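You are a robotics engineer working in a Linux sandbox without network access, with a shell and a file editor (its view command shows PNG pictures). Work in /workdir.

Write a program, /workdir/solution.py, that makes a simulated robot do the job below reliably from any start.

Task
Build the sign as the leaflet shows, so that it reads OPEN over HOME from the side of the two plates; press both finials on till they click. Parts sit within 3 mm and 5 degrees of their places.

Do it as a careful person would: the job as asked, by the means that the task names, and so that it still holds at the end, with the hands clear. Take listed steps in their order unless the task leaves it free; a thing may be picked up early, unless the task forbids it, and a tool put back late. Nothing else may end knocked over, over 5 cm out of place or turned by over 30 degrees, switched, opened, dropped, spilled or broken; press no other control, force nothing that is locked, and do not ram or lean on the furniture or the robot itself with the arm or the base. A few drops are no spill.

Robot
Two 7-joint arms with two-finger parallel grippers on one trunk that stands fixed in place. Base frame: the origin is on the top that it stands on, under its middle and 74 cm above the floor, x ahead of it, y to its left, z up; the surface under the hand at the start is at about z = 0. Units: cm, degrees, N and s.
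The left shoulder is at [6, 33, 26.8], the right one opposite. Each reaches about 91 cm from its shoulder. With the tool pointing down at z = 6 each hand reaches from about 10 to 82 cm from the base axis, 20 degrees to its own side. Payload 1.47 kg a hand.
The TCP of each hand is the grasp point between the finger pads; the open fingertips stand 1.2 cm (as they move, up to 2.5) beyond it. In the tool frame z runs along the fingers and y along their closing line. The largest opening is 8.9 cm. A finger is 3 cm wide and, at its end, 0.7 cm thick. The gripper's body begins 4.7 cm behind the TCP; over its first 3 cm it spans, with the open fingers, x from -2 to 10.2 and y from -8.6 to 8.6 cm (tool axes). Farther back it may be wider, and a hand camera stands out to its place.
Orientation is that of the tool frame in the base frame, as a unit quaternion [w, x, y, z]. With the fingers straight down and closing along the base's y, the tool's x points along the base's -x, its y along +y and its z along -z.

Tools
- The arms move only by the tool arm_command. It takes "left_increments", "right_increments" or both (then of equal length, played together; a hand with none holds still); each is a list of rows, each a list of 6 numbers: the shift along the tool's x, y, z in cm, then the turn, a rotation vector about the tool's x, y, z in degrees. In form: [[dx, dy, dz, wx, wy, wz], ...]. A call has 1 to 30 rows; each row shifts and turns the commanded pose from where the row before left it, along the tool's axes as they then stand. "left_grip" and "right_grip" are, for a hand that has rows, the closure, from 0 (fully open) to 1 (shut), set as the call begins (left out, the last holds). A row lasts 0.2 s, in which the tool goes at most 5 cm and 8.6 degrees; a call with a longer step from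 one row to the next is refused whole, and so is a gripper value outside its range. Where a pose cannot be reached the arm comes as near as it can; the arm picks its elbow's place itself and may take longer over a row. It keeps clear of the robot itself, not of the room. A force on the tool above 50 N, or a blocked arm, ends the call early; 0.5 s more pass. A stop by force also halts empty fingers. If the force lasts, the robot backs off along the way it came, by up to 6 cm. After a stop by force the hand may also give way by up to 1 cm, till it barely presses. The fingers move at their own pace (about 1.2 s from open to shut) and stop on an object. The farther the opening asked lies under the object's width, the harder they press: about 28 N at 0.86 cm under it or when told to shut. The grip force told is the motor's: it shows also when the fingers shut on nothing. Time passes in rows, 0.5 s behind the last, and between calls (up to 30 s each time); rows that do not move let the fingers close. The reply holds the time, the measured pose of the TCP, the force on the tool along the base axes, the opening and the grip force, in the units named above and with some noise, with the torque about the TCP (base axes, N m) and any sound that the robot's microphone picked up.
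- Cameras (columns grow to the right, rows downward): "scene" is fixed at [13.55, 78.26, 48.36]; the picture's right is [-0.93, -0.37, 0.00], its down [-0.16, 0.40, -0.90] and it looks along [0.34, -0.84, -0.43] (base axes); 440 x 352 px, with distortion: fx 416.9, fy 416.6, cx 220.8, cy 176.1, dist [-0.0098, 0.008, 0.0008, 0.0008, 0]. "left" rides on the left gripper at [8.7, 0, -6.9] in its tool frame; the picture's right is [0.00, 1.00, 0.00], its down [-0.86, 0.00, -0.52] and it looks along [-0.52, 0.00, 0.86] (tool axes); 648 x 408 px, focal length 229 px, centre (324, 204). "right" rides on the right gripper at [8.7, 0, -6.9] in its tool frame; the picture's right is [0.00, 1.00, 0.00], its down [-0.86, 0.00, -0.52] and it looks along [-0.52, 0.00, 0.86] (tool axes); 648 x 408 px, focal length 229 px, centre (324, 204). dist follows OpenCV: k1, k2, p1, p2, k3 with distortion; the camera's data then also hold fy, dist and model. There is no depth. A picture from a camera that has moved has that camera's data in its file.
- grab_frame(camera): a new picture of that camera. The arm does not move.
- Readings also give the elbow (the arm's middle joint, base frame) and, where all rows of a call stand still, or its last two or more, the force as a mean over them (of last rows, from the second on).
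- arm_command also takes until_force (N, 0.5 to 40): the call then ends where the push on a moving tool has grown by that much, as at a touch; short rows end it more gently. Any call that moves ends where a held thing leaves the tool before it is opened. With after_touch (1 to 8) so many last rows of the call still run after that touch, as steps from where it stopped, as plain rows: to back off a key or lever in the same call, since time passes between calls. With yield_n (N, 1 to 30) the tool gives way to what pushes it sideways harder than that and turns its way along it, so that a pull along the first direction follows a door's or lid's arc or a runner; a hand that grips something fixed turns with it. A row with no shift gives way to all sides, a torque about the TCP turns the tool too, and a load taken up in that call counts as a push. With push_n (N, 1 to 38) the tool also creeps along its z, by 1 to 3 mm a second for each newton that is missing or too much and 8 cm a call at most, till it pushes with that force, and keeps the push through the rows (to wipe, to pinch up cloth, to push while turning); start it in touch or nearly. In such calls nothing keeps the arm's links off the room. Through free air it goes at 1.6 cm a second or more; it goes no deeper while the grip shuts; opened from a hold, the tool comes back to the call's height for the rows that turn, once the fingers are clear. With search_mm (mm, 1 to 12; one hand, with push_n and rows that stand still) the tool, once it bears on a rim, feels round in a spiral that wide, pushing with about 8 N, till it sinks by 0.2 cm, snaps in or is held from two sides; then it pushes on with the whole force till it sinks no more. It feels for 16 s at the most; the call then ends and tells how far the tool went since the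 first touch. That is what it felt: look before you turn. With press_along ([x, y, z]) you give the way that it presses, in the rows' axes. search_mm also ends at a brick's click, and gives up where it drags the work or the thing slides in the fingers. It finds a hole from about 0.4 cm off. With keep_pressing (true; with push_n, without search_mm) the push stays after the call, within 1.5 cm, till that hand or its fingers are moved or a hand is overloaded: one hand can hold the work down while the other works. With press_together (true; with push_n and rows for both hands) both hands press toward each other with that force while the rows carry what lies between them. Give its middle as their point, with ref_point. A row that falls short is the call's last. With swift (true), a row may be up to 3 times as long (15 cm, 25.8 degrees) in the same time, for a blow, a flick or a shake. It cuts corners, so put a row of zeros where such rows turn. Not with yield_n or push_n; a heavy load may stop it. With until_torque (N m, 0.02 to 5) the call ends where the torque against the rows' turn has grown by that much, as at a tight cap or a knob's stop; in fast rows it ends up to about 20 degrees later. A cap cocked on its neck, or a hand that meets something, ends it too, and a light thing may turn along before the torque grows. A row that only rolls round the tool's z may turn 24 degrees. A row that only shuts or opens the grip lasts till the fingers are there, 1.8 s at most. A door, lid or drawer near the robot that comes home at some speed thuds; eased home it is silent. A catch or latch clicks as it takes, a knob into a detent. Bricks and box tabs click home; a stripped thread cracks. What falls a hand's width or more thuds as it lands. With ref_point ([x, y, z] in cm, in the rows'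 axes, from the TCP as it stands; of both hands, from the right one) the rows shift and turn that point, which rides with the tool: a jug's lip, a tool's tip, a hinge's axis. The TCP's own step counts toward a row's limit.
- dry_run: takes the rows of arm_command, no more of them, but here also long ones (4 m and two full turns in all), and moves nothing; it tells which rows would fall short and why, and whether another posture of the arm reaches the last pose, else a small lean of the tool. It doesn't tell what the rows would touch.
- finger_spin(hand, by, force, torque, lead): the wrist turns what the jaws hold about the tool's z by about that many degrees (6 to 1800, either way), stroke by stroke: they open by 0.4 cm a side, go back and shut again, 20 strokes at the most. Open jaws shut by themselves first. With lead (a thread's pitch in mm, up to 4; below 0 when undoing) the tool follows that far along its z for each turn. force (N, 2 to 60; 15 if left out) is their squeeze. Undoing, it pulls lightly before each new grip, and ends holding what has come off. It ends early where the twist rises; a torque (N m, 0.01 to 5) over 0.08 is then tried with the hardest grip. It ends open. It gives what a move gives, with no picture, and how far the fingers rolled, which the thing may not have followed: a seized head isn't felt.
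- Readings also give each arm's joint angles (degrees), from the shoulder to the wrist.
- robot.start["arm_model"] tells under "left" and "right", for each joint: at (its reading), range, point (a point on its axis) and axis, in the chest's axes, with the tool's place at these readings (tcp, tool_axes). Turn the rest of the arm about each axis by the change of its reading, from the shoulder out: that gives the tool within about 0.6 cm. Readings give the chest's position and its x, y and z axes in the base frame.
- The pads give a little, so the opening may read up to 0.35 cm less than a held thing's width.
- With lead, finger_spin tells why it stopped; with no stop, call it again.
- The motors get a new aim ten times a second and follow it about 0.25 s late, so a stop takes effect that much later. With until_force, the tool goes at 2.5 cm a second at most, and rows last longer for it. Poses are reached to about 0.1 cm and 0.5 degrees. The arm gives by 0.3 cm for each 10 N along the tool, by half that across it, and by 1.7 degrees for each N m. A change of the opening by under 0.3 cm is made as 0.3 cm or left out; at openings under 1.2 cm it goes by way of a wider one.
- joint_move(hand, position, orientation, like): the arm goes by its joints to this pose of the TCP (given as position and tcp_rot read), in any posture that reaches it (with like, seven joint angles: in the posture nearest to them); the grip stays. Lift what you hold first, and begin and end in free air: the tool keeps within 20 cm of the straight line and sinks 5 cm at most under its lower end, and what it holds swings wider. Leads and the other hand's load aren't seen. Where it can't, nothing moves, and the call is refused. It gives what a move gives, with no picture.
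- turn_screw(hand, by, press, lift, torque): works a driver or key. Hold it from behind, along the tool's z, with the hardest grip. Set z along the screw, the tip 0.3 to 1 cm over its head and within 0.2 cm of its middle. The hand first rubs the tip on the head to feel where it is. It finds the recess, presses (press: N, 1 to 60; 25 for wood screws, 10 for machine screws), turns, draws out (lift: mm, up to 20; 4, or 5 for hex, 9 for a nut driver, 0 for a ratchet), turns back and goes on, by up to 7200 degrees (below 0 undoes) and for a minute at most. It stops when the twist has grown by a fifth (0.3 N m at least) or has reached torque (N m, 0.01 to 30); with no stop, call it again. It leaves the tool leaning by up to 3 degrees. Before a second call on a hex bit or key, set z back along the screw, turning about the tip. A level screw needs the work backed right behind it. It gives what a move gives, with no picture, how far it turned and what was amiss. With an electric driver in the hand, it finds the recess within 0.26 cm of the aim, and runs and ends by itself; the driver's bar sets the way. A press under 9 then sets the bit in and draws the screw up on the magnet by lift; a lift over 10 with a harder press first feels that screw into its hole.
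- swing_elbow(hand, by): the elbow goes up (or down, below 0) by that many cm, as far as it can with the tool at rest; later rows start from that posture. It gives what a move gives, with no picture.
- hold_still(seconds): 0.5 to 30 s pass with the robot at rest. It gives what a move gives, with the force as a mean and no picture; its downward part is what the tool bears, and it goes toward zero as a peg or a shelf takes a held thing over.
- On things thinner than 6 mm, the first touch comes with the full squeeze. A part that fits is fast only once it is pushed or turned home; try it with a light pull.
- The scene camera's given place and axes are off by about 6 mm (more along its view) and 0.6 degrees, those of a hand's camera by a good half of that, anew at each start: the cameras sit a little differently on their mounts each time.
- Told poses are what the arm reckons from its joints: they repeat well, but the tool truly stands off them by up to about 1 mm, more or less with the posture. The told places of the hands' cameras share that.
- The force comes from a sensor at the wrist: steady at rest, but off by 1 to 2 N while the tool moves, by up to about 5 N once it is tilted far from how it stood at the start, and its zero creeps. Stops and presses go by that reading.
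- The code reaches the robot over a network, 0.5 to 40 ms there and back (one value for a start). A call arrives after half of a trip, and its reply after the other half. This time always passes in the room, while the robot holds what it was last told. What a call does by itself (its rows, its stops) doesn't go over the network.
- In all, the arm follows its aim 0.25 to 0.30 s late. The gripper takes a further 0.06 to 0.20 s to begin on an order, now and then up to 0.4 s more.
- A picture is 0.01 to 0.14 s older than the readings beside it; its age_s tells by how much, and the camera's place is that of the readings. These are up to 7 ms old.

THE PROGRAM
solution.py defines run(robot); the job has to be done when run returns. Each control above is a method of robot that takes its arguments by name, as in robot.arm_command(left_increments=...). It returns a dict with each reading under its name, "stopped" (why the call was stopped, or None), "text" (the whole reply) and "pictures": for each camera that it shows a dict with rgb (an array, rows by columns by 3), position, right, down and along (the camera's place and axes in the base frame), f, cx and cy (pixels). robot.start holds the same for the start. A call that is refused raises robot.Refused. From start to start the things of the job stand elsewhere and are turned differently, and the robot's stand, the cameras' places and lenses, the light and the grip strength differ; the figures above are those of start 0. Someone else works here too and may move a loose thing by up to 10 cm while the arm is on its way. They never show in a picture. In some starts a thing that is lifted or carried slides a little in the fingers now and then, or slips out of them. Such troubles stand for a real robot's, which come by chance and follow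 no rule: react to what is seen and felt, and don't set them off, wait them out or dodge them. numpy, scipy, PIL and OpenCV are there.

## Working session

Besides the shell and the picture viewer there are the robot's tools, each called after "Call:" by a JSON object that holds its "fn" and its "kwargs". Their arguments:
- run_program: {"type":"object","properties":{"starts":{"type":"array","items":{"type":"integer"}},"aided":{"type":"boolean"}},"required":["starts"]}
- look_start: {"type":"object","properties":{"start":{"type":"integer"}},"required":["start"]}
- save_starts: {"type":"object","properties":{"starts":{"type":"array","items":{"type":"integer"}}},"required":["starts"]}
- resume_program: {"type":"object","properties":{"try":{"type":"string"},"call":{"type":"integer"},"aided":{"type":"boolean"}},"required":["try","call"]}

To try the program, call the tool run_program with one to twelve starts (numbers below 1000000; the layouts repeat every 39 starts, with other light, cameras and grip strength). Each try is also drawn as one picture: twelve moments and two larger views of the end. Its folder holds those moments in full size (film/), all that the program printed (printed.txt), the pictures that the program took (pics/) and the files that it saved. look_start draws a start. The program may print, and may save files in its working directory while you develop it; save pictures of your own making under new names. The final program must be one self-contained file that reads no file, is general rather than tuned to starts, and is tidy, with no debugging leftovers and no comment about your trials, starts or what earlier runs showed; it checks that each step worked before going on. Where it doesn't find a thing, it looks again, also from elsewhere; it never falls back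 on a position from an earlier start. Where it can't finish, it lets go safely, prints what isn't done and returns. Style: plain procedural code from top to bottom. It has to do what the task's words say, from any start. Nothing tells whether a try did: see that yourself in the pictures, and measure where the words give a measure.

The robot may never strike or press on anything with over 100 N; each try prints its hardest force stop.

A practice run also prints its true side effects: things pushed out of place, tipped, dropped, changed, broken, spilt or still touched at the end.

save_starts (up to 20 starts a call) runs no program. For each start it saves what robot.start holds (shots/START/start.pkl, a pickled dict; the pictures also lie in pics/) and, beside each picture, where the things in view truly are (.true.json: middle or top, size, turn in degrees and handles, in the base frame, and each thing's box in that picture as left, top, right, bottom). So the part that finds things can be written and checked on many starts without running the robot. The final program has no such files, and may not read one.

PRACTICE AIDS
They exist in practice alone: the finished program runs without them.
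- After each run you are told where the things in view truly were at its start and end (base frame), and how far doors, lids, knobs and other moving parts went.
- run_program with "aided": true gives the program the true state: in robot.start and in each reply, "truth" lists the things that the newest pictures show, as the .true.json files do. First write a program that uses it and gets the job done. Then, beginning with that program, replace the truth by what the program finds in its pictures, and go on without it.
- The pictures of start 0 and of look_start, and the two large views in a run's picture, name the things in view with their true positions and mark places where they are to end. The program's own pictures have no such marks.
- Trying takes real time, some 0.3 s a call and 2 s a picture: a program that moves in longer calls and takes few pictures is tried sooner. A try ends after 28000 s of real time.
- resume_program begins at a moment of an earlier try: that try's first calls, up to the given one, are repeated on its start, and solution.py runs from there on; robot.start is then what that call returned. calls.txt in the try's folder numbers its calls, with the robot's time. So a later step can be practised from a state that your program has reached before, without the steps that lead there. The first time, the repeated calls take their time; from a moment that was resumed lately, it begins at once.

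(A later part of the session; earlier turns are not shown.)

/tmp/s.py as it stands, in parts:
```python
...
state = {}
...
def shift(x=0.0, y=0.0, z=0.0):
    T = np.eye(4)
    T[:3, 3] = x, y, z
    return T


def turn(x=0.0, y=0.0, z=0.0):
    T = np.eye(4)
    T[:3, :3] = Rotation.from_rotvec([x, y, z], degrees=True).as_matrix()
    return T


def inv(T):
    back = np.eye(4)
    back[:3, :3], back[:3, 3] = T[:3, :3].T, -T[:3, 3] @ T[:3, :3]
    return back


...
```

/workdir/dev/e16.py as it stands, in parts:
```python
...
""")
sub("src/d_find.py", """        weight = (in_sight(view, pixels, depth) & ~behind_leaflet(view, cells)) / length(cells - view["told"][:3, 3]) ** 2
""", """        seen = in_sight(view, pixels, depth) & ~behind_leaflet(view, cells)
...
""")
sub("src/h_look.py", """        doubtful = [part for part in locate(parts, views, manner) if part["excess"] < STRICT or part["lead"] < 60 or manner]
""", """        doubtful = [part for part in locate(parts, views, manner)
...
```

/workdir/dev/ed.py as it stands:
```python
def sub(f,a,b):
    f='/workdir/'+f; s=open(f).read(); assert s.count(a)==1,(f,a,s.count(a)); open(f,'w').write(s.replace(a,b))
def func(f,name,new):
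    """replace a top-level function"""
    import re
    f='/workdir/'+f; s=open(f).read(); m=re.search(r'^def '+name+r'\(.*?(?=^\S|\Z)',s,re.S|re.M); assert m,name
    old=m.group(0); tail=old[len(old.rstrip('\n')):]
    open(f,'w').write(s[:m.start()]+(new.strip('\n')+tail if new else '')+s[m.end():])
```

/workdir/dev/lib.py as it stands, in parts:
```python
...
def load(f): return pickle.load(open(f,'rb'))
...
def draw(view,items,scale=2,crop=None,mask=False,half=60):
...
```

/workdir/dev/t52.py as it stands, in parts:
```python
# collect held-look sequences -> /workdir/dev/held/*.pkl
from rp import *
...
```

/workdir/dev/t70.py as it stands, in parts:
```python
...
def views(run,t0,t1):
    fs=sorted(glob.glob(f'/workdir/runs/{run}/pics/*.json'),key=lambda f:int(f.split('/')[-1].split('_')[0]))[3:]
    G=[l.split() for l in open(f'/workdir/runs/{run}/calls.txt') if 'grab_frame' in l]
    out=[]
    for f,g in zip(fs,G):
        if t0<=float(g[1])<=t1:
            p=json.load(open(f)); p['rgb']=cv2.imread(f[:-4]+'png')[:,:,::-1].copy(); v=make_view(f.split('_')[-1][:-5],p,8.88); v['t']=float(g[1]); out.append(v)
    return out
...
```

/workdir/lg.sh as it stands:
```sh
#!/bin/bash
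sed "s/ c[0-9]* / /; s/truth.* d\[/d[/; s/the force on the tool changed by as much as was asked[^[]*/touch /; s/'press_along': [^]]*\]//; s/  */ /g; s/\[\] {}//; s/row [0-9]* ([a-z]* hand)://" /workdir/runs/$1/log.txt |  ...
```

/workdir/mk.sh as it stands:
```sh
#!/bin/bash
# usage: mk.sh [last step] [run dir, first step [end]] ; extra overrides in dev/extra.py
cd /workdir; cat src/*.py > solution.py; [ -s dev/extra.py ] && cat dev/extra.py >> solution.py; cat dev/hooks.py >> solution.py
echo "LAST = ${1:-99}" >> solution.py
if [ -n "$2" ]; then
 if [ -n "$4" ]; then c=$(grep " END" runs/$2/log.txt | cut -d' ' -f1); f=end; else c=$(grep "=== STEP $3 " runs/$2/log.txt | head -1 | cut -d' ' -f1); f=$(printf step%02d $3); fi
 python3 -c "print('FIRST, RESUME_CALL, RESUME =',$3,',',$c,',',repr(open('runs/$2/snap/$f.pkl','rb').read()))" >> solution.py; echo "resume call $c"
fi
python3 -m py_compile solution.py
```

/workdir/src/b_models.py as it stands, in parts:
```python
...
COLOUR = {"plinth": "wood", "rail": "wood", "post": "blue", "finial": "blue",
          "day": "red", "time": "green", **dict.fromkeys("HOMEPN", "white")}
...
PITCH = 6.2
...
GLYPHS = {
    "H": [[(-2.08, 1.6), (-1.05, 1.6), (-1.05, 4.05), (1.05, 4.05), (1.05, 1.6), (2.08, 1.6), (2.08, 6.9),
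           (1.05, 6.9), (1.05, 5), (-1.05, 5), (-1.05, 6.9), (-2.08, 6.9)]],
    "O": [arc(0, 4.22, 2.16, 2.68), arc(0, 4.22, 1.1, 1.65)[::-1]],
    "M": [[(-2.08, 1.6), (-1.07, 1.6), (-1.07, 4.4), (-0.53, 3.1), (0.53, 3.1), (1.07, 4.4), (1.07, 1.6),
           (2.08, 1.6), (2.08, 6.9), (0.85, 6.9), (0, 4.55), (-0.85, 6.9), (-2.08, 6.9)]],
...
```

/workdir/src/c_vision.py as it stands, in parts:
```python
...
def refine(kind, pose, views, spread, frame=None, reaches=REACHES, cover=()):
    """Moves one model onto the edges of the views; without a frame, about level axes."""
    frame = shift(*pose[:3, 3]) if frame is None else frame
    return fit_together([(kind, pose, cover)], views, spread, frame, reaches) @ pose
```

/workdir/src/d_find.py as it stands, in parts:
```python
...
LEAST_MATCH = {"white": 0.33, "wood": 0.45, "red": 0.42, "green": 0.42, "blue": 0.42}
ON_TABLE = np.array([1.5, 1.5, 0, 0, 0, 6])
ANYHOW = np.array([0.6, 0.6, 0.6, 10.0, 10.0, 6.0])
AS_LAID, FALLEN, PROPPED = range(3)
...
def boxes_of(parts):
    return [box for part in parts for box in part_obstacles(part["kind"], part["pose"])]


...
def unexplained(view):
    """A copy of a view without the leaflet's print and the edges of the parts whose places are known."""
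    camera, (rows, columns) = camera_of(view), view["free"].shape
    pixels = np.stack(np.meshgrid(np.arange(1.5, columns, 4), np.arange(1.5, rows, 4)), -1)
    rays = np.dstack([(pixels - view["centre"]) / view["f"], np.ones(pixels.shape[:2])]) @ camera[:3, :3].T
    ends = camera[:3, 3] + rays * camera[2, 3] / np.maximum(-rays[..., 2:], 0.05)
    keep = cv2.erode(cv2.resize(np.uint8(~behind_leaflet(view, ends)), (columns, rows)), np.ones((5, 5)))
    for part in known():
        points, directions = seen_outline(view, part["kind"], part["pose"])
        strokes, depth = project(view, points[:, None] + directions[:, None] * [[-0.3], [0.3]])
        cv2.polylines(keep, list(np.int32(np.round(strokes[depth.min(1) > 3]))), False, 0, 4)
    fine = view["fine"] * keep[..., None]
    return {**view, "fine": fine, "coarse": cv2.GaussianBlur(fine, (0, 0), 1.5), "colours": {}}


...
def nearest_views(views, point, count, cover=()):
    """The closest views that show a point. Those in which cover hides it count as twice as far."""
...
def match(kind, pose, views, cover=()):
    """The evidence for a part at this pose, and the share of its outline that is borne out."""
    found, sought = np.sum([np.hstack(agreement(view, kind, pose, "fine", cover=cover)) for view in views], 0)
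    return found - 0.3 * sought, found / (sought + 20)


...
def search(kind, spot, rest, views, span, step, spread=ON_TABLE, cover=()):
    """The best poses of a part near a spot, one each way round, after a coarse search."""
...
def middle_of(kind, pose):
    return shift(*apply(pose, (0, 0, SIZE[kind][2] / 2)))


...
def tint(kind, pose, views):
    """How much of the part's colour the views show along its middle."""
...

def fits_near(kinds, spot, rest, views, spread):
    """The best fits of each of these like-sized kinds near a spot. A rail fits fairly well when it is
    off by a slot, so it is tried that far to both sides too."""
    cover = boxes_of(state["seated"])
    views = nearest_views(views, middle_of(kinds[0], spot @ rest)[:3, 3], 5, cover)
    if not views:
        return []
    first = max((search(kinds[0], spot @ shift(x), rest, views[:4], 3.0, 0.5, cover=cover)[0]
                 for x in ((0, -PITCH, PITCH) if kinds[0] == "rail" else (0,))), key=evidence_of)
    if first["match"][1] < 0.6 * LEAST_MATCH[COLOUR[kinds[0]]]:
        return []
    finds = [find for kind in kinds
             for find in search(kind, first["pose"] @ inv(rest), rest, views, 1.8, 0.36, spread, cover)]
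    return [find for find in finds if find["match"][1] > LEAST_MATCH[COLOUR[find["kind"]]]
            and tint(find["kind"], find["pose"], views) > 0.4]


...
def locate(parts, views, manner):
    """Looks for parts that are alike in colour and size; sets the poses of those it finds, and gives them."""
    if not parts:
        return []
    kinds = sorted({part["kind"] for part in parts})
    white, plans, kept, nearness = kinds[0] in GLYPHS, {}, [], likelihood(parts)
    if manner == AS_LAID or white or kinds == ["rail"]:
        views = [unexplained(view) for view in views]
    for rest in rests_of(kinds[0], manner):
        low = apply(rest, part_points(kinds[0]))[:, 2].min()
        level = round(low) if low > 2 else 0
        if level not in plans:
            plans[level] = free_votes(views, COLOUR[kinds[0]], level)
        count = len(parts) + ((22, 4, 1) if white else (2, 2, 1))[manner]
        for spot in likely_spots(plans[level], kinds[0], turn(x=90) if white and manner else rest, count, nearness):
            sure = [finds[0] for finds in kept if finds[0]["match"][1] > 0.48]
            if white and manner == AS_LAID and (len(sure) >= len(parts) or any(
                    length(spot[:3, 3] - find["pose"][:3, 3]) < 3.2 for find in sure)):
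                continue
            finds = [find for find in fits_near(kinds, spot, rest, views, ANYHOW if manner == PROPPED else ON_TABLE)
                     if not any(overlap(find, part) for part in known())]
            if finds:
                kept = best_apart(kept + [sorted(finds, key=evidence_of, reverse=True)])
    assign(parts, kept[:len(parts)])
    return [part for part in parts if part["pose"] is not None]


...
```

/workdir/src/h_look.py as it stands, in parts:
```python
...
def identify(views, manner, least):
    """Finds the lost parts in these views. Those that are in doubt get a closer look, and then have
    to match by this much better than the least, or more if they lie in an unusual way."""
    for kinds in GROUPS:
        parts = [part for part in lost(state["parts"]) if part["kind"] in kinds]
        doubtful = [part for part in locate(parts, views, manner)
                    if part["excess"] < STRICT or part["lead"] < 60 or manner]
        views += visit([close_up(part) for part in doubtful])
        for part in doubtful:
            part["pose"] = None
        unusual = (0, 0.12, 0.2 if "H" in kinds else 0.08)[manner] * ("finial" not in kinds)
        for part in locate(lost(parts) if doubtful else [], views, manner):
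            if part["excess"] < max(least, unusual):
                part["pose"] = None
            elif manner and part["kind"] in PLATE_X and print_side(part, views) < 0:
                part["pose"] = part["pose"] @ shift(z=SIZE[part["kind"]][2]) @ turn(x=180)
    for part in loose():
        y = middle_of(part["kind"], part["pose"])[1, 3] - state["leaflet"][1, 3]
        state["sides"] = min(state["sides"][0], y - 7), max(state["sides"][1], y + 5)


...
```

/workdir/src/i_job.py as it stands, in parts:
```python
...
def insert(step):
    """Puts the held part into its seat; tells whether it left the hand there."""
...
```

```bash
cd /workdir && export OMP_NUM_THREADS=1 OPENBLAS_NUM_THREADS=1 && ./lg.sh 046_start20 150 | grep -n -A22 "DROPPED at seat" | tail -40; cat > dev/t79.py <<'E'
from t70 import *
ims=[]
for run,kind,t0,t1,pose in (('046_start24','M',593,660,shift(37.3,-3.5,3)@turn(z=138)),):
    state.update(load(f'/workdir/runs/{run}/snap/end.pkl'))
    V=views(run,t0,t1); cover=boxes_of(state['seated'])
    c=middle_of(kind,pose)[:3,3]; vs=nearest_views(V,c,5,cover); us=[unexplained(v) for v in vs]
    p=refine(kind,pose,vs,ANYHOW,middle_of(kind,pose),cover=cover)
    print(p[:3,3],p[:3,2],[round(match(kind,p,w,cv)[1],2) for w in (vs,us) for cv in ((),cover)],[round(match(kind,p,[v],cover)[1],2) for v in vs])
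    ims+=[draw(v,[(kind,p)],3,c,half=50) for v in vs]+[np.zeros((300,300,3),np.uint8)]*(5-len(vs))
cv2.imwrite('/workdir/view/p.png',np.concatenate([np.concatenate(ims[i:i+5],1) for i in range(0,len(ims),5)],0))
E
cd dev && python3 t79.py
```

```text
112:242 t562 DROPPED at seat E
113-242 t562 holding LOST E gap 0.0 at [ 41.54 -36.83 22.62]
114-242 t562 holding LOST E gap 0.0 at [ 41.54 -36.83 22.62]
115-242 t562 holding LOST E gap 0.0 at [ 41.54 -36.83 22.62]
116-253 t576 locate 4v m1 finial[ 49.9 -29.1 1.2][-3. 85. 3.]0.57/1221
117-255 t582 locate 5v m1 finial[ 49.9 -29.1 1.2][-3. 85. 3.]0.53/1246
118-255 t582 locate 5v m1 E[ 52.7 -40.2 0.9][ -1. -129. 125.]0.74/1786 E[ 27.9 -29.3 0.9][ -34. -109. 106.]0.70/1614
119-263 t609 locate 7v m1 E[ 27.9 -29.3 0.9][ -34. -109. 106.]0.71/1809 E[ 52.7 -40.2 0.9][ -1. -129. 125.]0.79/1947
120-263 t609 locate 7v m2 finial[32.2 12.6 3.4][-113. 116. 26.]0.45/1046
121-268 t642 locate 8v m2 finial MISSING
122-297 t690 locate 20v m1 finial MISSING
123-297 t690 locate 20v m2 finial MISSING
124-325 t744 locate 32v m1 finial[ 49.9 -29.1 1.2][-3. 85. 3.]0.54/125
125-330 t758 locate 33v m1 finial[ 52. -31. 1.2][-66. 65. 72.]0.43/1178
126-330 t758 locate 33v m2 finial MISSING
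127-330 t758 find_again ['E'] False near [ 41.54 -36.83 22.62] fallen 1
128-330 t758 give_up_load None
129-330 t758 plan_carry E none
130-330 t758 plan_carry E none
131-330 t758 stopovers up [0. 0. 1.] 24 0.0
132-330 t758 plan_carry E none
133-330 t758 stopovers up [ 0. 1. -0.] 22 7.2
134-330 t758 plan_carry E none
--
312:530 t1253 DROPPED at seat N
313-530 t1253 holding LOST N gap 0.0 at [ 41.36 -42.45 22.78]
314-530 t1253 holding LOST N gap 0.0 at [ 41.36 -42.45 22.78]
315-530 t1253 holding LOST N gap 0.0 at [ 41.36 -42.45 22.78]
316-541 t1268 locate 4v m1 finial[ 49.9 -29.1 1.2][-3. 85. 3.]0.52/1161
317-545 t1283 locate 5v m1 finial[ 49.9 -29.1 1.2][-2. 85. 3.]0.48/1179
318-545 t1283 locate 5v m1 N[ 46.8 -39.2 6.9][ 129. -125. -0.]0.39/19
319-548 t1309 locate 6v m1 N[ 47.6 -43. 2.2][-63. -73. -63.]0.33/1043
320-548 t1309 locate 6v m2 finial MISSING
321-548 t1309 locate 6v m2 N[ 46.9 -32.9 2.3][ 63. 83. -80.]0.43/1162
322-550 t1340 locate 7v m2 N[ 46.9 -32.8 2.2][ 63. 84. -80.]0.44/1215
323-579 t1407 locate 19v m1 finial[ 49.9 -29.1 1.2][-3. 85. 3.]0.66/304
324-584 t1421 locate 20v m1 finial[ 49.9 -29.1 1.2][-3. 85. 3.]0.62/196
325-584 t1421 locate 20v m1 N MISSING
326-584 t1421 locate 20v m2 N[ 46.9 -35.1 2.2][-65. 82. 82.]0.44/1293
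327-586 t1452 END
[37.324 -3.46   3.043] [-0.004  0.005  1.   ] [0.68, 0.68, 0.51, 0.51] [0.68, 0.68, 0.68, 0.55, 0.66]
```

View /workdir/view/p.png

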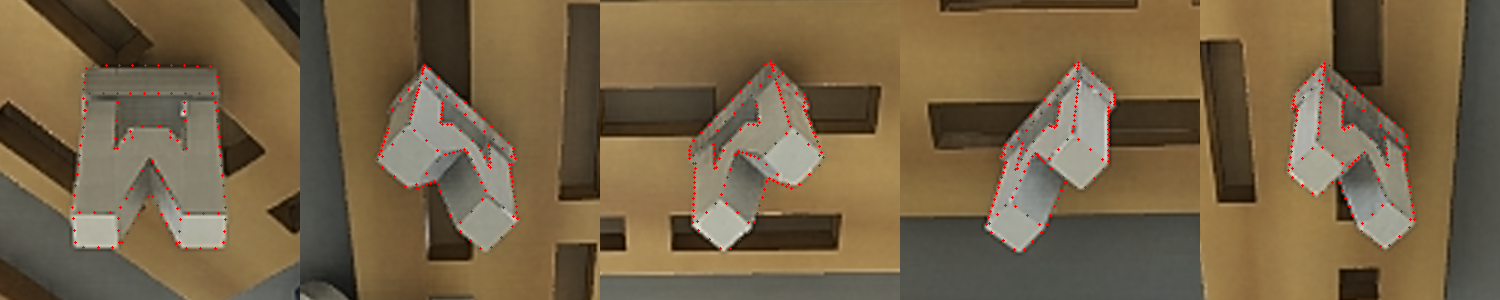

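```bash
cd /workdir && export OMP_NUM_THREADS=1 OPENBLAS_NUM_THREADS=1 && for r in runs/04[0-6]_start*; do r=${r#runs/}; ./lg.sh $r 200 2>/dev/null | grep -E "locate [0-9]+v m2 [HOMEPN]\[" | sed "s/^/$r /" | cut -c1-130; done | head -70
```

```text
046_start19 347 t695 locate 16v m2 P[ 32.6 -20.5 4. ][ 10. 127. 120.]0.61/1618
046_start19 353 t734 locate 17v m2 P[ 32.6 -20.6 4. ][ 11. 126. 122.]0.63/1628
046_start20 153 t260 locate 4v m2 E[ 40.4 -36.6 13. ][ 0. -0. -89.]0.39/1247
046_start20 156 t294 locate 5v m2 E[ 40.4 -36.6 13. ][ 0. -0. -89.]0.42/228
046_start20 190 t377 locate 18v m2 E[ 48.4 -38.1 6.6][ 114. -121. -20.]0.48/1299
046_start20 222 t475 locate 31v m2 E[ 40.4 -36.6 13. ][ 1. -0. -89.]0.39/1249
046_start20 226 t513 locate 32v m2 E[ 40.4 -36.6 13. ][ 1. -0. -89.]0.39/1249
046_start20 423 t982 locate 4v m2 E[ 30.4 -51.3 0.6][-53. 34. -63.]0.73/1704
046_start20 428 t1020 locate 5v m2 E[ 30.3 -51.3 0.6][-53. 35. -63.]0.74/1917
046_start20 548 t1309 locate 6v m2 N[ 46.9 -32.9 2.3][ 63. 83. -80.]0.43/1162
046_start20 550 t1340 locate 7v m2 N[ 46.9 -32.8 2.2][ 63. 84. -80.]0.44/1215
046_start20 584 t1421 locate 20v m2 N[ 46.9 -35.1 2.2][-65. 82. 82.]0.44/1293
046_start21 140 t267 locate 7v m2 O[ 37.6 -18.1 0.2][ 8. 8. -87.]0.49/1381
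046_start21 142 t298 locate 8v m2 O[ 37.5 -18. 0.2][ 9. 11. -84.]0.45/1314
046_start24 184 t348 locate 4v m2 O[40.1 7.1 5.1][-99. 107. -54.]0.72/1578
046_start24 187 t383 locate 5v m2 O[40.1 7.1 5.1][-99. 106. -55.]0.74/1781
046_start24 215 t449 locate 4v m2 O[36.3 5.6 3.1][ -0. -0. -80.]0.55/1264
046_start24 219 t485 locate 5v m2 O[36.3 5.6 3.1][ -0. -0. -79.]0.54/1354
046_start24 288 t618 locate 4v m2 M[37.3 -3.5 3. ][ -0. 0. 138.]0.50/1287
046_start24 292 t653 locate 5v m2 M[37.3 -3.5 3. ][ -0. 0. 138.]0.50/1382
046_start24 318 t719 locate 17v m2 M[37.3 -3.5 3. ][ -0. 0. 138.]0.50/1382
046_start24 323 t758 locate 18v m2 M[37.3 -3.5 3.1][ -0. 0. 138.]0.51/1405
046_start24 349 t821 locate 30v m2 M[37.3 -3.5 3. ][ -0. 0. 138.]0.49/1380
046_start24 354 t860 locate 31v m2 M[37.3 -3.5 3.1][ -0. 1. 138.]0.50/1410
046_start24 379 t926 locate 12v m2 M[37.2 -3.5 3.1][ -0. -0. -42.]0.36/1122
046_start24 384 t964 locate 13v m2 M[37.2 -3.5 3. ][ -0. 0. 137.]0.45/1284
046_start24 410 t1026 locate 25v m2 M[37.2 -3.5 2.9][ -0. 0. 138.]0.51/1396
046_start24 414 t1063 locate 26v m2 M[37.2 -3.5 2.9][ -0. -0. -42.]0.53/1464
```

```bash
cd /workdir && export OMP_NUM_THREADS=1 OPENBLAS_NUM_THREADS=1 && cat > dev/t80.py <<'E'
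from t70 import *
from scipy.spatial.transform import Rotation as Rot
def P(p,r):
    T=np.eye(4); T[:3,:3]=Rot.from_rotvec(r,degrees=True).as_matrix(); T[:3,3]=p; return T
def snap(run,call):
    g=sorted(glob.glob(f'/workdir/runs/{run}/snap/look*.pkl'))
    g=[f for f in g if int(f[-8:-4])<=call]
    return load(g[-1])
ims=[]
for run,call,kind,t0,t1,pose in (
 ('046_start20',156,'E',245,295,P([40.4,-36.6,13],[0,0,-89])),
 ('046_start20',190,'E',245,377,P([48.4,-38.1,6.6],[114,-121,-20])),
 ('046_start20',550,'N',1253,1341,P([46.9,-32.8,2.2],[63,84,-80])),
 ('046_start20',584,'N',1253,1422,P([46.9,-35.1,2.2],[-65,82,82])),
 ('046_start21',142,'O',230,299,P([37.5,-18,0.2],[9,11,-84])),
 ('046_start24',219,'O',420,486,P([36.3,5.6,3.1],[0,0,-79])),):
    state.update(snap(run,call))
    V=views(run,t0,t1); cover=boxes_of(state['seated'])
    c=middle_of(kind,pose)[:3,3]; vs=nearest_views(V,c,5,cover); us=[unexplained(v) for v in vs]
    p=refine(kind,pose,us,ANYHOW,middle_of(kind,pose),cover=cover)
    print(run,kind,p[:3,3],[round(match(kind,p,w,cv)[1],2) for w in (vs,us) for cv in (cover,)],[round(match(kind,p,[v],cover)[1],2) for v in vs])
    ims+=[draw(v,[(kind,p)],2,c,half=55) for v in vs]+[np.zeros((220,220,3),np.uint8)]*(5-len(vs))
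cv2.imwrite('/workdir/view/p.png',np.concatenate([np.concatenate(ims[i:i+5],1) for i in range(0,len(ims),5)],0))
E
cd dev && python3 t80.py
```

```text
046_start20 E [ 40.449 -36.643  13.008] [0.68, 0.0] [0.64, 0.63, 0.73, 0.66, 0.69]
046_start20 E [ 48.325 -38.126   6.567] [0.48, 0.34] [0.32, 0.42, 0.31, 0.46, 0.7]
046_start20 N [ 46.909 -32.787   2.183] [0.48, -0.0] [0.46, 0.48, 0.41, 0.5, -0.0]
046_start20 N [ 47.033 -35.122   2.196] [0.46, 0.43] [0.41, 0.39, 0.38, 0.47, 0.52]
046_start21 O [ 37.605 -18.431   0.087] [0.48, -0.0] [0.48, 0.45, 0.46, 0.45, 0.44]
046_start24 O [36.32   5.62   3.083] [0.71, 0.0] [0.65, 0.59, 0.63, 0.8, 0.7]
```

View /workdir/view/p.png

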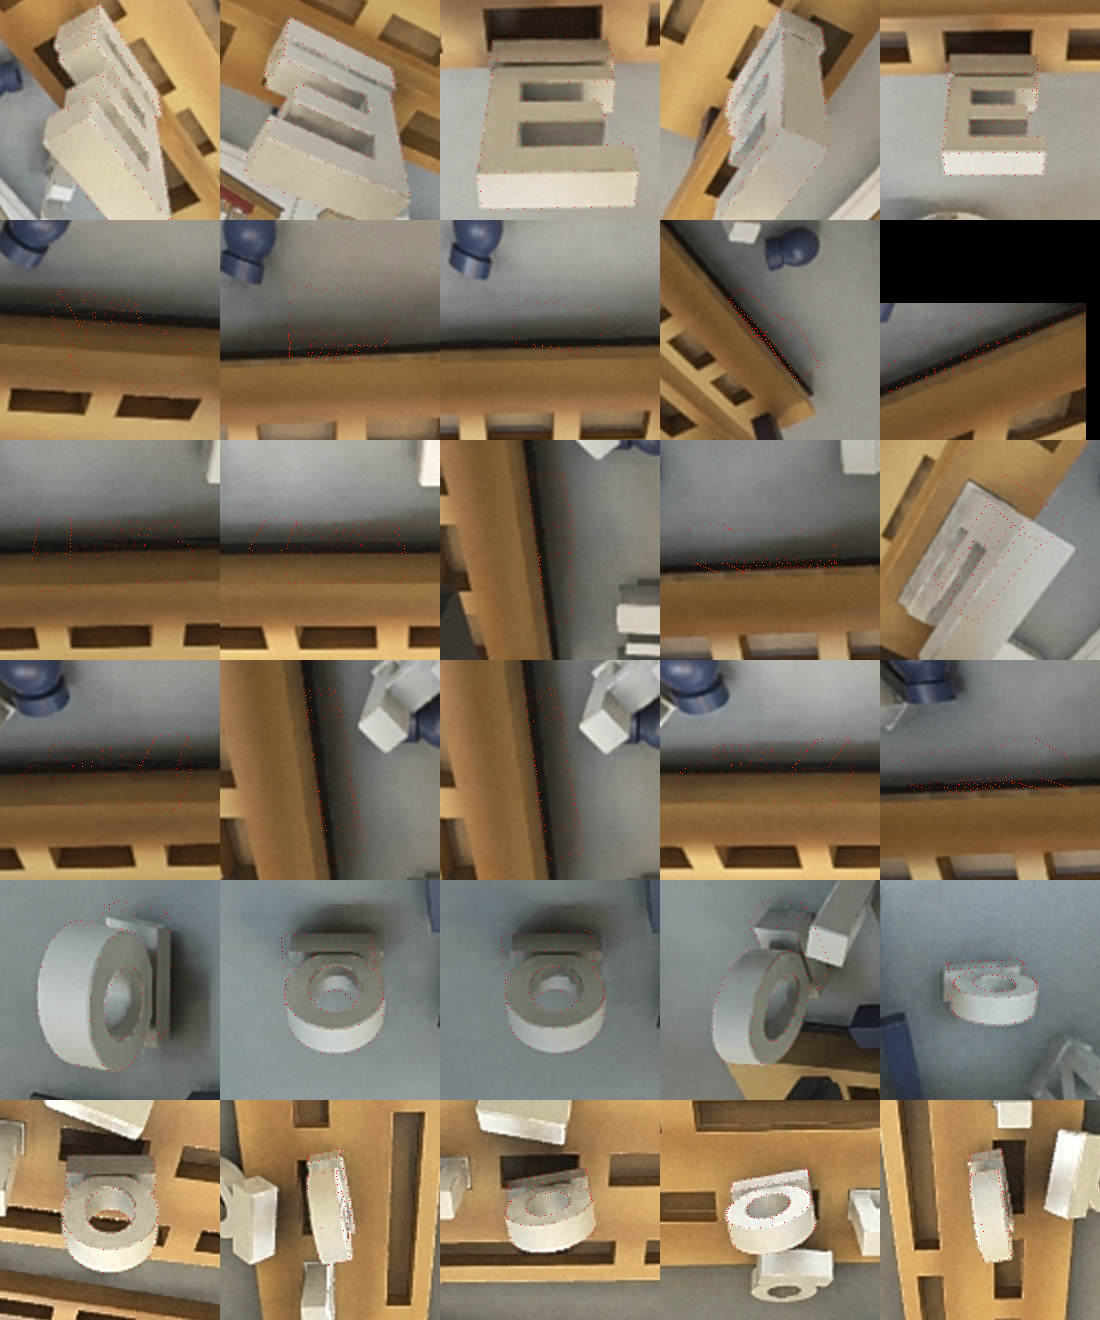

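```bash
cd /workdir && ./lg.sh 046_start20 220 | grep -n "finial" | head -8; cp -r src src_bak13; cd dev && cat > /tmp/e1.py <<'E'
import sys; sys.path.insert(0,'/workdir/dev')
from ed import *
sub("src/d_find.py",'''"coarse": cv2.GaussianBlur(fine, (0, 0), 1.5), "colours": {}}''','''"coarse": cv2.GaussianBlur(fine, (0, 0), 1.5), "colours": {}, "whole": view}''')
func("src/d_find.py","fits_near",'''def fits_near(kinds, spot, rest, views, manner):
    """The best fits of each of these like-sized kinds near a spot. A rail fits fairly well when it is
    off by a slot, so it is tried that far to both sides too. A letter on the sign crosses many
    known edges, so the whole pictures have the last word on it."""
    cover, spread = boxes_of(state["seated"]), ANYHOW if manner == PROPPED else ON_TABLE
    views = nearest_views(views, middle_of(kinds[0], spot @ rest)[:3, 3], 5, cover)
    if not views:
        return []
    first = max((search(kinds[0], spot @ shift(x), rest, views[:4], 3.0, 0.5, cover=cover)[0]
                 for x in ((0, -PITCH, PITCH) if kinds[0] == "rail" else (0,))), key=evidence_of)
    if first["match"][1] < 0.6 * LEAST_MATCH[COLOUR[kinds[0]]]:
        return []
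    finds = [find for kind in kinds
             for find in search(kind, first["pose"] @ inv(rest), rest, views, 1.8, 0.36, spread, cover)
             if find["match"][1] > LEAST_MATCH[COLOUR[kind]] and tint(kind, find["pose"], views) > 0.4]
    if manner == PROPPED and kinds[0] in GLYPHS:
        for find in finds:
            find["match"] = match(find["kind"], find["pose"], [view["whole"] for view in views], cover)
    return finds
''')
sub("src/d_find.py",'''fits_near(kinds, spot, rest, views, ANYHOW if manner == PROPPED else ON_TABLE)
                     if not''','''fits_near(kinds, spot, rest, views, manner)
                     if not''')
sub("src/h_look.py",'''unusual = (0, 0.12, 0.2 if "H" in kinds else 0.08)''','''unusual = (0, 0.12, 0.23 if "H" in kinds else 0.08)''')
E
python3 /tmp/e1.py; cd ..; diff -r src src_bak13 | head -60; grep -n "fits_near" src/*.py dev/hooks*.py mk.sh 2>/dev/null
```

```text
8:28 t41 locate 14v m0 finial[ 49.7 -33.3 1.2]0.69/227 finial[ 21.5 -60.3 1.2]0.72/229
116:253 t576 locate 4v m1 finial[ 49.9 -29.1 1.2][-3. 85. 3.]0.57/1221
117:255 t582 locate 5v m1 finial[ 49.9 -29.1 1.2][-3. 85. 3.]0.53/1246
120:263 t609 locate 7v m2 finial[32.2 12.6 3.4][-113. 116. 26.]0.45/1046
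121:268 t642 locate 8v m2 finial MISSING
122:297 t690 locate 20v m1 finial MISSING
123:297 t690 locate 20v m2 finial MISSING
124:325 t744 locate 32v m1 finial[ 49.9 -29.1 1.2][-3. 85. 3.]0.54/125
diff -r src/d_find.py src_bak13/d_find.py
71c71
<     return {**view, "fine": fine, "coarse": cv2.GaussianBlur(fine, (0, 0), 1.5), "colours": {}, "whole": view}
---
>     return {**view, "fine": fine, "coarse": cv2.GaussianBlur(fine, (0, 0), 1.5), "colours": {}}
262c262
< def fits_near(kinds, spot, rest, views, manner):
---
> def fits_near(kinds, spot, rest, views, spread):
264,266c264,265
<     off by a slot, so it is tried that far to both sides too. A letter on the sign crosses many
<     known edges, so the whole pictures have the last word on it."""
<     cover, spread = boxes_of(state["seated"]), ANYHOW if manner == PROPPED else ON_TABLE
---
>     off by a slot, so it is tried that far to both sides too."""
>     cover = boxes_of(state["seated"])
275,280c274,276
<              for find in search(kind, first["pose"] @ inv(rest), rest, views, 1.8, 0.36, spread, cover)
<              if find["match"][1] > LEAST_MATCH[COLOUR[kind]] and tint(kind, find["pose"], views) > 0.4]
<     if manner == PROPPED and kinds[0] in GLYPHS:
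<         for find in finds:
<             find["match"] = match(find["kind"], find["pose"], [view["whole"] for view in views], cover)
<     return finds
---
>              for find in search(kind, first["pose"] @ inv(rest), rest, views, 1.8, 0.36, spread, cover)]
>     return [find for find in finds if find["match"][1] > LEAST_MATCH[COLOUR[find["kind"]]]
>             and tint(find["kind"], find["pose"], views) > 0.4]
327c323
<             finds = [find for find in fits_near(kinds, spot, rest, views, manner)
---
>             finds = [find for find in fits_near(kinds, spot, rest, views, ANYHOW if manner == PROPPED else ON_TABLE)
diff -r src/h_look.py src_bak13/h_look.py
63c63
<         unusual = (0, 0.12, 0.23 if "H" in kinds else 0.08)[manner] * ("finial" not in kinds)
---
>         unusual = (0, 0.12, 0.2 if "H" in kinds else 0.08)[manner] * ("finial" not in kinds)
src/d_find.py:262:def fits_near(kinds, spot, rest, views, manner):
src/d_find.py:327:            finds = [find for find in fits_near(kinds, spot, rest, views, manner)
```

```bash
cd /workdir && cat src/i_job.py
```

```text
# ---------------------------------------------------------------- handling parts

def holding():
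    load = state["load"]
    return abs(gap_of(load["hand"]) - load["width"]) < 0.6 and state["reading"][load["hand"] + "_grasp_force"] > 5


def take(part, plan):
    """Grips a part and lifts it; tells whether it is in the hand."""
    hand, spot = plan["hand"], middle_of(part["kind"], part["pose"])[:3, 3]
    if not go_to(hand, plan["posture"], plan["width"] + JAW_PLAY):
        return False
    for share in (0.45, 0, None):
        view, short = look(hand), False
        gone = [each for each in loose() if (not still_there(each, view) if each is part else vanished(each, view))]
        if share is not None and not gone:
            goal = moved(part["pose"] @ plan["grip"], share * plan["out"])
            glide(hand, goal, 1.2, **({} if share else {"until_force": 6}))
            if not near(tool(hand), goal, 0.7, 3):
                state["missed"].append((hand, plan["posture"]))
                gone, short = [part] * bool(state["reading"]["stopped"]), True
        if gone or short:
            withdraw(hand)
            if gone:
                find_again(gone, spot, AS_LAID)
            return False
    play(hand, [[0.0] * 6], 0)
    offset = (inv(goal) @ tool(hand))[:3, 3] * (1, 0, 1)
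    state["load"] = {"part": part, "kind": part["kind"], "hand": hand, "width": plan["width"], "origin": part["pose"],
                     "pose": inv(plan["grip"] @ shift(*offset)), "astray": False}
    part.update(pose=None, traces=[] if holding() else part["traces"])
    if holding() and glide(hand, moved(tool(hand), plan["out"]), 1.5) and holding():
        see_held(look(hand))
        if not state["load"]["astray"]:
            return True
    give_up_load()
    return False


def bring(goals, rise):
    """Carries the held part to above one of the goal poses; gives the index of that pose, or None."""
    load = state["load"]
    for _ in range(2):
        (index,), (posture,), (cost,) = put_options(load["hand"], load["part"], inv(load["pose"])[None],
                                                    np.array([load["width"]]), goals, rise)
        if holding() and np.isfinite(cost) and travel(load["hand"], posture) and holding():
            return index
    return None


def open_hand(pose):
    """Releases the held part, which is then at this pose."""
    load, state["load"] = state["load"], None
    set_gap(load["hand"], load["width"] + RELEASE_PLAY)
    load["part"]["pose"] = pose


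def put_down(places, drop=0.0):
    """Sets the held part down at one of these places, or lets it drop that far; tells whether it did."""
    load = state["load"]
    hand, index = load["hand"], bring(shift(z=drop) @ places, 7 if load["astray"] else 4)
    if index is None:
        return False
    see_held(look(hand))
    goal = shift(z=drop) @ places[index] @ inv(load["pose"])
    glide(hand, moved(goal, 1.2 * UP), 0.5, until_force=3)
    glide(hand, moved(goal, -0.4 * UP), 0.2, until_force=3)
    if not holding():
        return False
    open_hand(places[index])
    withdraw(hand)
    if load["astray"]:
        load["part"]["regrips"] = load["part"].get("regrips", 0) + 1
        find_again([load["part"]], places[index][:3, 3], AS_LAID)
    return True


def give_up_load():
    """Frees the hand: it sets its part down in the open, or where it was, or just below. A part
    that has left the hand in another way is looked for."""
    load = state["load"]
    hand = load["hand"]
    if any(holding() and put_down(np.r_[open_places(load["part"]), load["origin"][None]], drop) for drop in (0, 1.5)):
        return
    if holding():
        glide(hand, moved(tool(hand), -tool(hand)[2, 3] * UP), 0.5, until_force=3)
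    spot = tool(hand)[:3, 3]
    open_hand(None)
    withdraw(hand)
    find_again([load["part"]], spot, FALLEN)


def move_over(part, places):
    """Takes a part to one of these places on the table; tells whether there was a way to try."""
    plan = plan_carry(part, pick_options(part), places, 4)
    if plan and take(part, plan) and not put_down(places):
        give_up_load()
    return plan is not None


def clear_round(part):
    """Moves the nearest loose neighbour of a part away; tells whether there was a way to try."""
    points = apply(part["pose"], part_points(part["kind"]))
    gaps = [(distances(points, boxes_of([each])).min(), each) for each in loose() if each is not part]
    return any(move_over(each, open_places(each)) for gap, each in sorted(gaps, key=lambda pair: pair[0]) if gap < 8)


def shove(part, along=()):
    """Pushes a part that can't be gripped where it lies into the open, and with it those in along that
    are in its way; tells whether there was a way to try."""
    plan = plan_shove(part, along)
    if plan is None:
        return False
    part["shoved_from"].append(plan["start"])
    if go_to(hand := plan["hand"], plan["posture"], 0):
        if glide(hand, shift(*plan["start"]) @ plan["way"], 0.5, until_force=4):
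            glide(hand, moved(tool(hand), plan["stroke"]), 0.5, until_force=6)
        withdraw(hand)
        find_again([part], plan["end"], FALLEN)
    return True


def free_up(part):
    """Tries to make a way to grip a part: by moving what crowds it, by shoving it, or else by one
    more look at how it lies. Tells whether there was a way to try."""
    crowded = len(options_among(part, sign_parts())) > len(pick_options(part))
    if crowded and clear_round(part) or shove(part) or clear_round(part) or shove(part, loose()):
        return True
    worth_a_look = len(part["traces"]) < 3
    if worth_a_look:
        find_again([part], part["pose"][:3, 3], AS_LAID)
    return worth_a_look


def roll_over(rail):
    """Turns the fallen rail about its length and lets it go, so that it tips onto its next face. Tells
    whether there was a way to try."""
    rest = resting("rail", turn(x=40 if abs(rail["pose"][2, 2]) < 0.5 else 115))
    if not any(move_over(rail, shift(z=drop) @ open_places(rail, rest)) for drop in (0.5, 2, 3.5)):
        return False
    if rail["pose"] is not None:
        find_again([rail], rail["pose"][:3, 3], FALLEN)
    return True


# ---------------------------------------------------------------- seating parts

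# A part may stop this far above its seat and drop the rest of the way. A plate goes in leaning, which
# keeps the hand off the rail.
LEEWAY, PLATE_LEAN = 0.7, 20
# Where a part is tried in turn: along the pads and across them.
PROBES = np.array([(0, 0), (1, 0), (-1, 0), (0, 1), (0, -1), (1, 1), (-1, -1), (1, -1), (-1, 1),
                   (2, 0), (-2, 0)]) * (0.16, 0.13)


def base_in_sight(base, clear=True):
    """Takes a new picture and gives the pose of the base, or None. While the held part stands clear
    of the base's edges, its place in the hand is noted too."""
    load = state["load"]
    view = look(load["hand"])
    if not holding():
        return None
    if clear:
        see_held(view)
    return see_base(base, view, part_obstacles(load["kind"], view["tool"] @ load["pose"]))


def above(hand, goal):
    return tool(hand)[2, 3] - goal[2, 3]


def feel_in(step, entry):
    """Lowers the held part into its seat. Where it meets the rim, it is lifted and tried a little to
    one side. Tells whether it got there, or None if the seat doesn't show."""
    load, depth = state["load"], step["depth"]
    hand = load["hand"]
    for height in (1.3, 0.4, 0.2):
        shown = base_in_sight(step["base"], height > 1)
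        if shown is None or load["astray"]:
            return None
        goal = shown @ entry @ inv(load["pose"])
        glide(hand, moved(goal, (depth + height) * UP), 0.5, until_force=5)
    across = unit(goal[:3, 1] * (1, 1, 0))
    for i, probe in enumerate(PROBES @ (np.cross(across, UP), across)):
        if i:
            glide(hand, moved(tool(hand), max(0.3, depth + 0.25 - above(hand, goal)) * UP), 0.5)
            glide(hand, moved(goal, probe + above(hand, goal) * UP), 0.5)
        glide(hand, moved(goal, probe - 0.4 * UP), 0.15, until_force=8)
        if not holding() or above(hand, goal) < LEEWAY:
            return holding()
        if not i and load["kind"] != "finial" and note_touch(above(hand, goal) - depth + 0.04):
            break
    return False


def note_touch(early):
    """A slide along the line of sight hardly shows in a picture, but the held part then meets a rim
    this much early or late. Tells whether that has changed what is known of its place in the hand."""
    load = state["load"]
    pose = tool(load["hand"])
    sight = unit(apply(load["pose"], (0, 0, FOOT)) - MOUNT[:3, 3])
    slid = 0.27 < abs(early) < 0.9 and sight @ pose[2, :3] < -0.45
    if slid:
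        load["pose"] = moved(load["pose"], -early * sight / (sight @ pose[2, :3]))
    load["astray"] = early >= 0.9
    return slid or load["astray"]


def feel_into_groove(step, entry):
    """Lowers one end of the held plate into its slot, slides it up to the end of the slot and lowers
    the other end. Tells whether it got there, or None if the slot doesn't show."""
    load = state["load"]
    hand, end = load["hand"], shift(SIZE[load["kind"]][0] / 2)
    level = inv(step["entry"]) @ entry
    rolled = end @ turn(y=np.degrees(0.4 / end[0, 3])) @ inv(end) @ level
    for height in (1.8, 1.0):
        shown = base_in_sight(step["base"], height > 1)
        if shown is None or load["astray"]:
            return None
        place, grip = shown @ step["entry"], inv(load["pose"])
        glide(hand, moved(place @ shift(-0.45) @ rolled @ grip, height * UP), 0.5)
    start = moved(place @ shift(-0.45) @ rolled @ grip, 0.1 * UP)
    if not glide(hand, start, 0.2, until_force=4):
        return False
    glide(hand, moved(start, 0.8 * place[:3, 0]), 0.05, until_force=3)
    along = shift((tool(hand) - start)[:3, 3] @ place[:3, 0] - 0.45)
    lowered = moved(place @ along @ level @ grip, 0.1 * UP)
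    glide(hand, lowered, 0.1, until_force=4)
    return wedge_in(hand, shown, lowered) and holding()


def wedge_in(hand, plinth, lowered):
    """Draws the leaning plate against the front rim of its slot, turns it about that rim till its back
    edge is over the slot, and slides it down. Tells whether it met the rim and went down."""
    back, front_rim = plinth[:3, 1], plinth @ shift(0, PLATE_Y - 0.85, SIZE["plinth"][2])
    if glide(hand, moved(tool(hand), -0.7 * back), 0.05, until_force=3):
        return False
    drawn = moved(lowered, ((tool(hand) - lowered)[:3, 3] @ back) * back)
    turned = front_rim @ turn(x=-4) @ inv(front_rim) @ drawn
    wedged = moved(turned, -0.3 * (plinth @ turn(x=PLATE_LEAN - 4))[:3, 2])
    for goal in (turned, wedged):
        glide(hand, goal, 0.05, until_force=6)
    return above(hand, wedged) < 0.25


def feel_onto_pins(step, entry):
    """Lowers the held rail onto the posts. It hides them, so they are seen from both sides beforehand.
    Sliding would only drag the loose posts along, so it is lifted between tries. Tells whether it
    got there, or None if the posts don't show."""
    load, plinth, depth = state["load"], step["base"], step["depth"]
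    hand, start, sights = load["hand"], tool(load["hand"]), []
    for side in (1, -1):
        aside = moved(start, side * 7 * plinth["pose"][:3, 1])
        if hand_room(aside[None], gap_of(hand), obstacles_for(hand))[0] > 1 and glide(hand, aside, 2.0):
            sights.append(base_in_sight(plinth))
    sights = [pose for pose in sights if pose is not None]
    glide(hand, start, 2.0)
    if not sights:
        return None
    seat = halfway(sights[0], sights[-1]) @ entry
    misses = [shift(x, y) for x, y in [(0, 0)] + arc(0, 0, 0.2, 0.2)[::6]] + [turn(z=0.6), turn(z=-0.6)]
    for miss in misses + [shift(x, y) for x, y in arc(0, 0, 0.35, 0.35)[::3]]:
        if not holding():
            break
        see_held(look(hand))
        goal = seat @ miss @ inv(load["pose"])
        glide(hand, moved(goal, (depth + 0.4) * UP), 0.5)
        moment = np.array(state["reading"][hand + "_moment"])
        if (glide(hand, moved(goal, (depth - 0.6) * UP), 0.2, until_force=3)
                and abs((state["reading"][hand + "_moment"] - moment) @ seat[:3, 1]) < 0.15):
            glide(hand, moved(goal, -0.4 * UP), 0.2, until_force=8)
            if above(hand, goal) < LEEWAY:
                return holding()
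        glide(hand, moved(tool(hand), (depth + 0.9 - above(hand, goal)) * UP), 0.5)
    return False


def tip_upright(hand, plinth):
    """Pushes a plate that leans in its slot upright with the front finger, so that it drops in. The
    hand leans further as it does so, which keeps it off the rail."""
    tips = shift(*apply(tool(hand), (0, 0, fingertip(gap_of(hand)))))
    axes = tips @ turn(z=heading(plinth[:3, 0]))
    front = apply(inv(plinth), tips[:3, 3])[1] - gap_of(hand) / 2 * np.cos(np.radians(PLATE_LEAN + 7))
    glide(hand, axes @ shift(0, PLATE_Y - 0.9 - front, -0.1) @ turn(x=11) @ inv(axes) @ tool(hand), 0.1, until_force=4)


def press(part, force):
    """Presses on the top of a seated part with the shut fingers, and keeps up the push unless it clicks
    at once. The stroke is long, as the arm gives."""
    top, clicks = (0, 0, SIZE[part["kind"]][2]), state["clicks"]
    plan = plan_touch(apply(part["pose"], top) + 0.6 * UP, (0, 15), -0.8 * UP, part)
    if plan and go_to(hand := plan["hand"], plan["posture"], 0):
        see_base(part["base"], look(hand), [])
        goal = shift(*apply(part["pose"], top)) @ plan["way"]
        glide(hand, moved(goal, UP), 1.0)
        glide(hand, moved(goal, -3.3 * UP), 0.15, until_force=force + 2)
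        if state["clicks"] == clicks and above(hand, goal) > -0.7:
            play(hand, [[0.0] * 6] * 10, push_n=force, press_along=(-goal[2, :3]).tolist())
        glide(hand, moved(goal, 7 * UP), 1.0)


def insert(step):
    """Puts the held part into its seat; tells whether it left the hand there."""
    load, base = state["load"], step["base"]
    hand, kind = load["hand"], load["kind"]
    for _ in range(3):
        index = bring(step_goals(step), step["depth"] + 2.5)
        if index is None:
            return False
        feel = feel_onto_pins if kind == "rail" else feel_into_groove if kind in PLATE_X else feel_in
        entered = feel(step, turned_alike(kind, step["entry"])[index])
        if entered or not holding():
            if entered and kind == "finial":
                glide(hand, moved(tool(hand), -2 * UP), 0.1, until_force=24)
            open_hand(base["pose"] @ step["seat"])
            if entered and kind in PLATE_X:
                tip_upright(hand, base["pose"])
            withdraw(hand)
            return True
        glide(hand, moved(tool(hand), UP * (10 if entered is None else 2.5)), 1.0)
        if load["astray"] or entered is None and not find_sign([look(hand)]):
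            return False
    return False


def confirm(part, base, seat, hand):
    """Looks at a part that was just put in, if need be from other sides. Notes it as seated if it
    is, and else finds out where it is."""
    kind = part["kind"]
    views = [] if kind in GLYPHS else [look(hand)]
    for azimuth in (60, 120, None):
        if views and sits(part, base, seat, views[-1]):
            part.update(base=base, seat=seat, pose=base["pose"] @ seat)
            state["seated"].append(part)
            return True
        if azimuth:
            views += visit([viewpoint(middle_of(kind, part["pose"])[:3, 3], heading(base["pose"][:3, 0]) + azimuth,
                                      12, 15, (0, -25, 25))])
    views, cover = views or [look(hand)], cover_for(part)
    tilt = 100 / max(SIZE[kind])
    tilts = [np.eye(4), turn(x=20), turn(x=-20)] + [turn(y=k * tilt) for k in (-2, -1, 1, 2)]
    starts = [moved(part["pose"], height * UP) @ each for height in (0, 0.8, 1.6) for each in tilts]
    poses = [refine(kind, start, views, ANYHOW, reaches=(8, 6, 4, 3, 2, 2), cover=cover) for start in starts]
    part["pose"] = max(poses, key=lambda pose: match(kind, pose, views, cover))
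    if match(kind, part["pose"], views, cover)[1] < LEAST_MATCH[COLOUR[kind]] + 0.1:
        find_again([part], part["pose"][:3, 3], FALLEN)
    return False


# ---------------------------------------------------------------- the job

MOVES_PER_STEP = 30


def leaflet_steps():
    """For each step: the part, the base that takes it and its seat there; the pose in which it is
    let go and how deep it has gone in by then."""
    plinth, rail = state["parts"][:2]
    row = shift(0, ROW_Y, SIZE["plinth"][2] - SLOT_DEPTH)
    top = shift(z=SIZE["rail"][2])
    pin = SIZE["post"][2] - SHOULDER
    steps = [(kind, plinth, row @ shift(x), SLOT_DEPTH) for kind, x in zip("HOME", LETTER_X)]
    steps += [("post", plinth, row @ shift(x), SLOT_DEPTH) for x in POST_X]
    steps += [("rail", plinth, row @ shift(z=SHOULDER), pin)]
    steps += [("finial", rail, top @ shift(x), pin - top[2, 3]) for x in POST_X]
    steps += [(kind, rail, top @ shift(x, 0, -SLOT_DEPTH), SLOT_DEPTH) for kind, x in zip("OPEN", LETTER_X)]
    steps = [{"kind": kind, "base": base, "seat": seat, "entry": seat, "depth": depth}
             for kind, base, seat, depth in steps]
    return steps + [{"kind": kind, "base": plinth, "seat": shift(x, PLATE_Y, row[2, 3]), "depth": 0.5,
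                     "entry": shift(x, PLATE_Y + 0.25, 2.77) @ turn(x=PLATE_LEAN)} for kind, x in PLATE_X.items()]


def step_goals(step):
    return turned_alike(step["kind"], step["base"]["pose"] @ step["entry"])


def attempt(step):
    """Makes one move towards a step of the leaflet: gives the part if that seated it, False if
    there is more to try, and None if nothing can be done."""
    kind, goals, rise = step["kind"], step_goals(step), step["depth"] + 2.5
    if not any(part["kind"] == kind for part in loose()):
        sought = [part for part in lost(state["parts"]) if part["kind"] == kind]
        return False if look_all_over(sought, [], (FALLEN, PROPPED)) else None
    shut_in = shut_in_by(kind, step["base"]["pose"] @ step["seat"])
    parts = [part for part in shut_in if part["kind"] == kind] or [part for part in loose() if part["kind"] == kind]
    plan, part = min(((plan_carry(part, pick_options(part), goals, rise), part) for part in parts),
                     key=lambda pair: cost_of(pair[0]))
    if any(move_over(each, open_places(each)) or clear_round(each) for each in shut_in if each is not part):
        return False
    fallen = COLOUR[kind] != "blue" and part["pose"][2, 2] < 0.97
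    hard = cost_of(plan) > (HARD_PLATE_CARRY if kind in PLATE_X else HARD_CARRY) and not part.get("stopped_over")
    if kind == "rail" and part["pose"][2, 2] < 0.7:
        return False if roll_over(part) or free_up(part) else None
    if plan is None or fallen or hard:
        part["stopped_over"] = True
        if move_over(part, best_stopovers(part, goals, rise)):
            return False
    if plan is None:
        return False if any(map(free_up, parts)) else None
    if not take(part, plan):
        return False
    if not insert(step):
        give_up_load()
        return False
    return confirm(part, step["base"], step["seat"], plan["hand"]) and part


def build(step):
    """Does one step of the leaflet; tells whether it is done."""
    clicks, state["missed"] = state["clicks"], []
    for _ in range(MOVES_PER_STEP):
        part = attempt(step)
        if part is not False:
            break
    if part and step["kind"] == "finial":
        for force in (28, 38, 38):
            if state["clicks"] == clicks:
                press(part, force)
        return state["clicks"] > clicks
    return bool(part)


def run(robot):
    kinds = ["plinth", "rail", "day", "time", "post", "post", "finial", "finial", *"HOMEOPEN"]
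    state.update(robot=robot, reading=robot.start, arm_model=robot.start["arm_model"],
                 chest=np.array(robot.start["chest position"]), leaflet=None, sides=(-44, 46),
                 parts=[{"kind": kind, "pose": None, "traces": [], "shoved_from": []} for kind in kinds], seated=[],
                 load=None, missed=[], clicks=0, dice=np.random.default_rng(0), aimed=dict.fromkeys(HANDS, np.eye(4)),
                 camera_error=dict.fromkeys(HANDS, np.eye(4)), bias=dict.fromkeys(HANDS, np.zeros(3)))
    undone = leaflet_steps()
    if survey():
        while undone and build(undone[0]):
            undone.pop(0)
        undone += missing_from_sign()
        for hand in sorted(HANDS, key=parked):
            park(hand)
    print("Not done: " + ", ".join(each["kind"] for each in undone) if undone else "The sign is built.")
```

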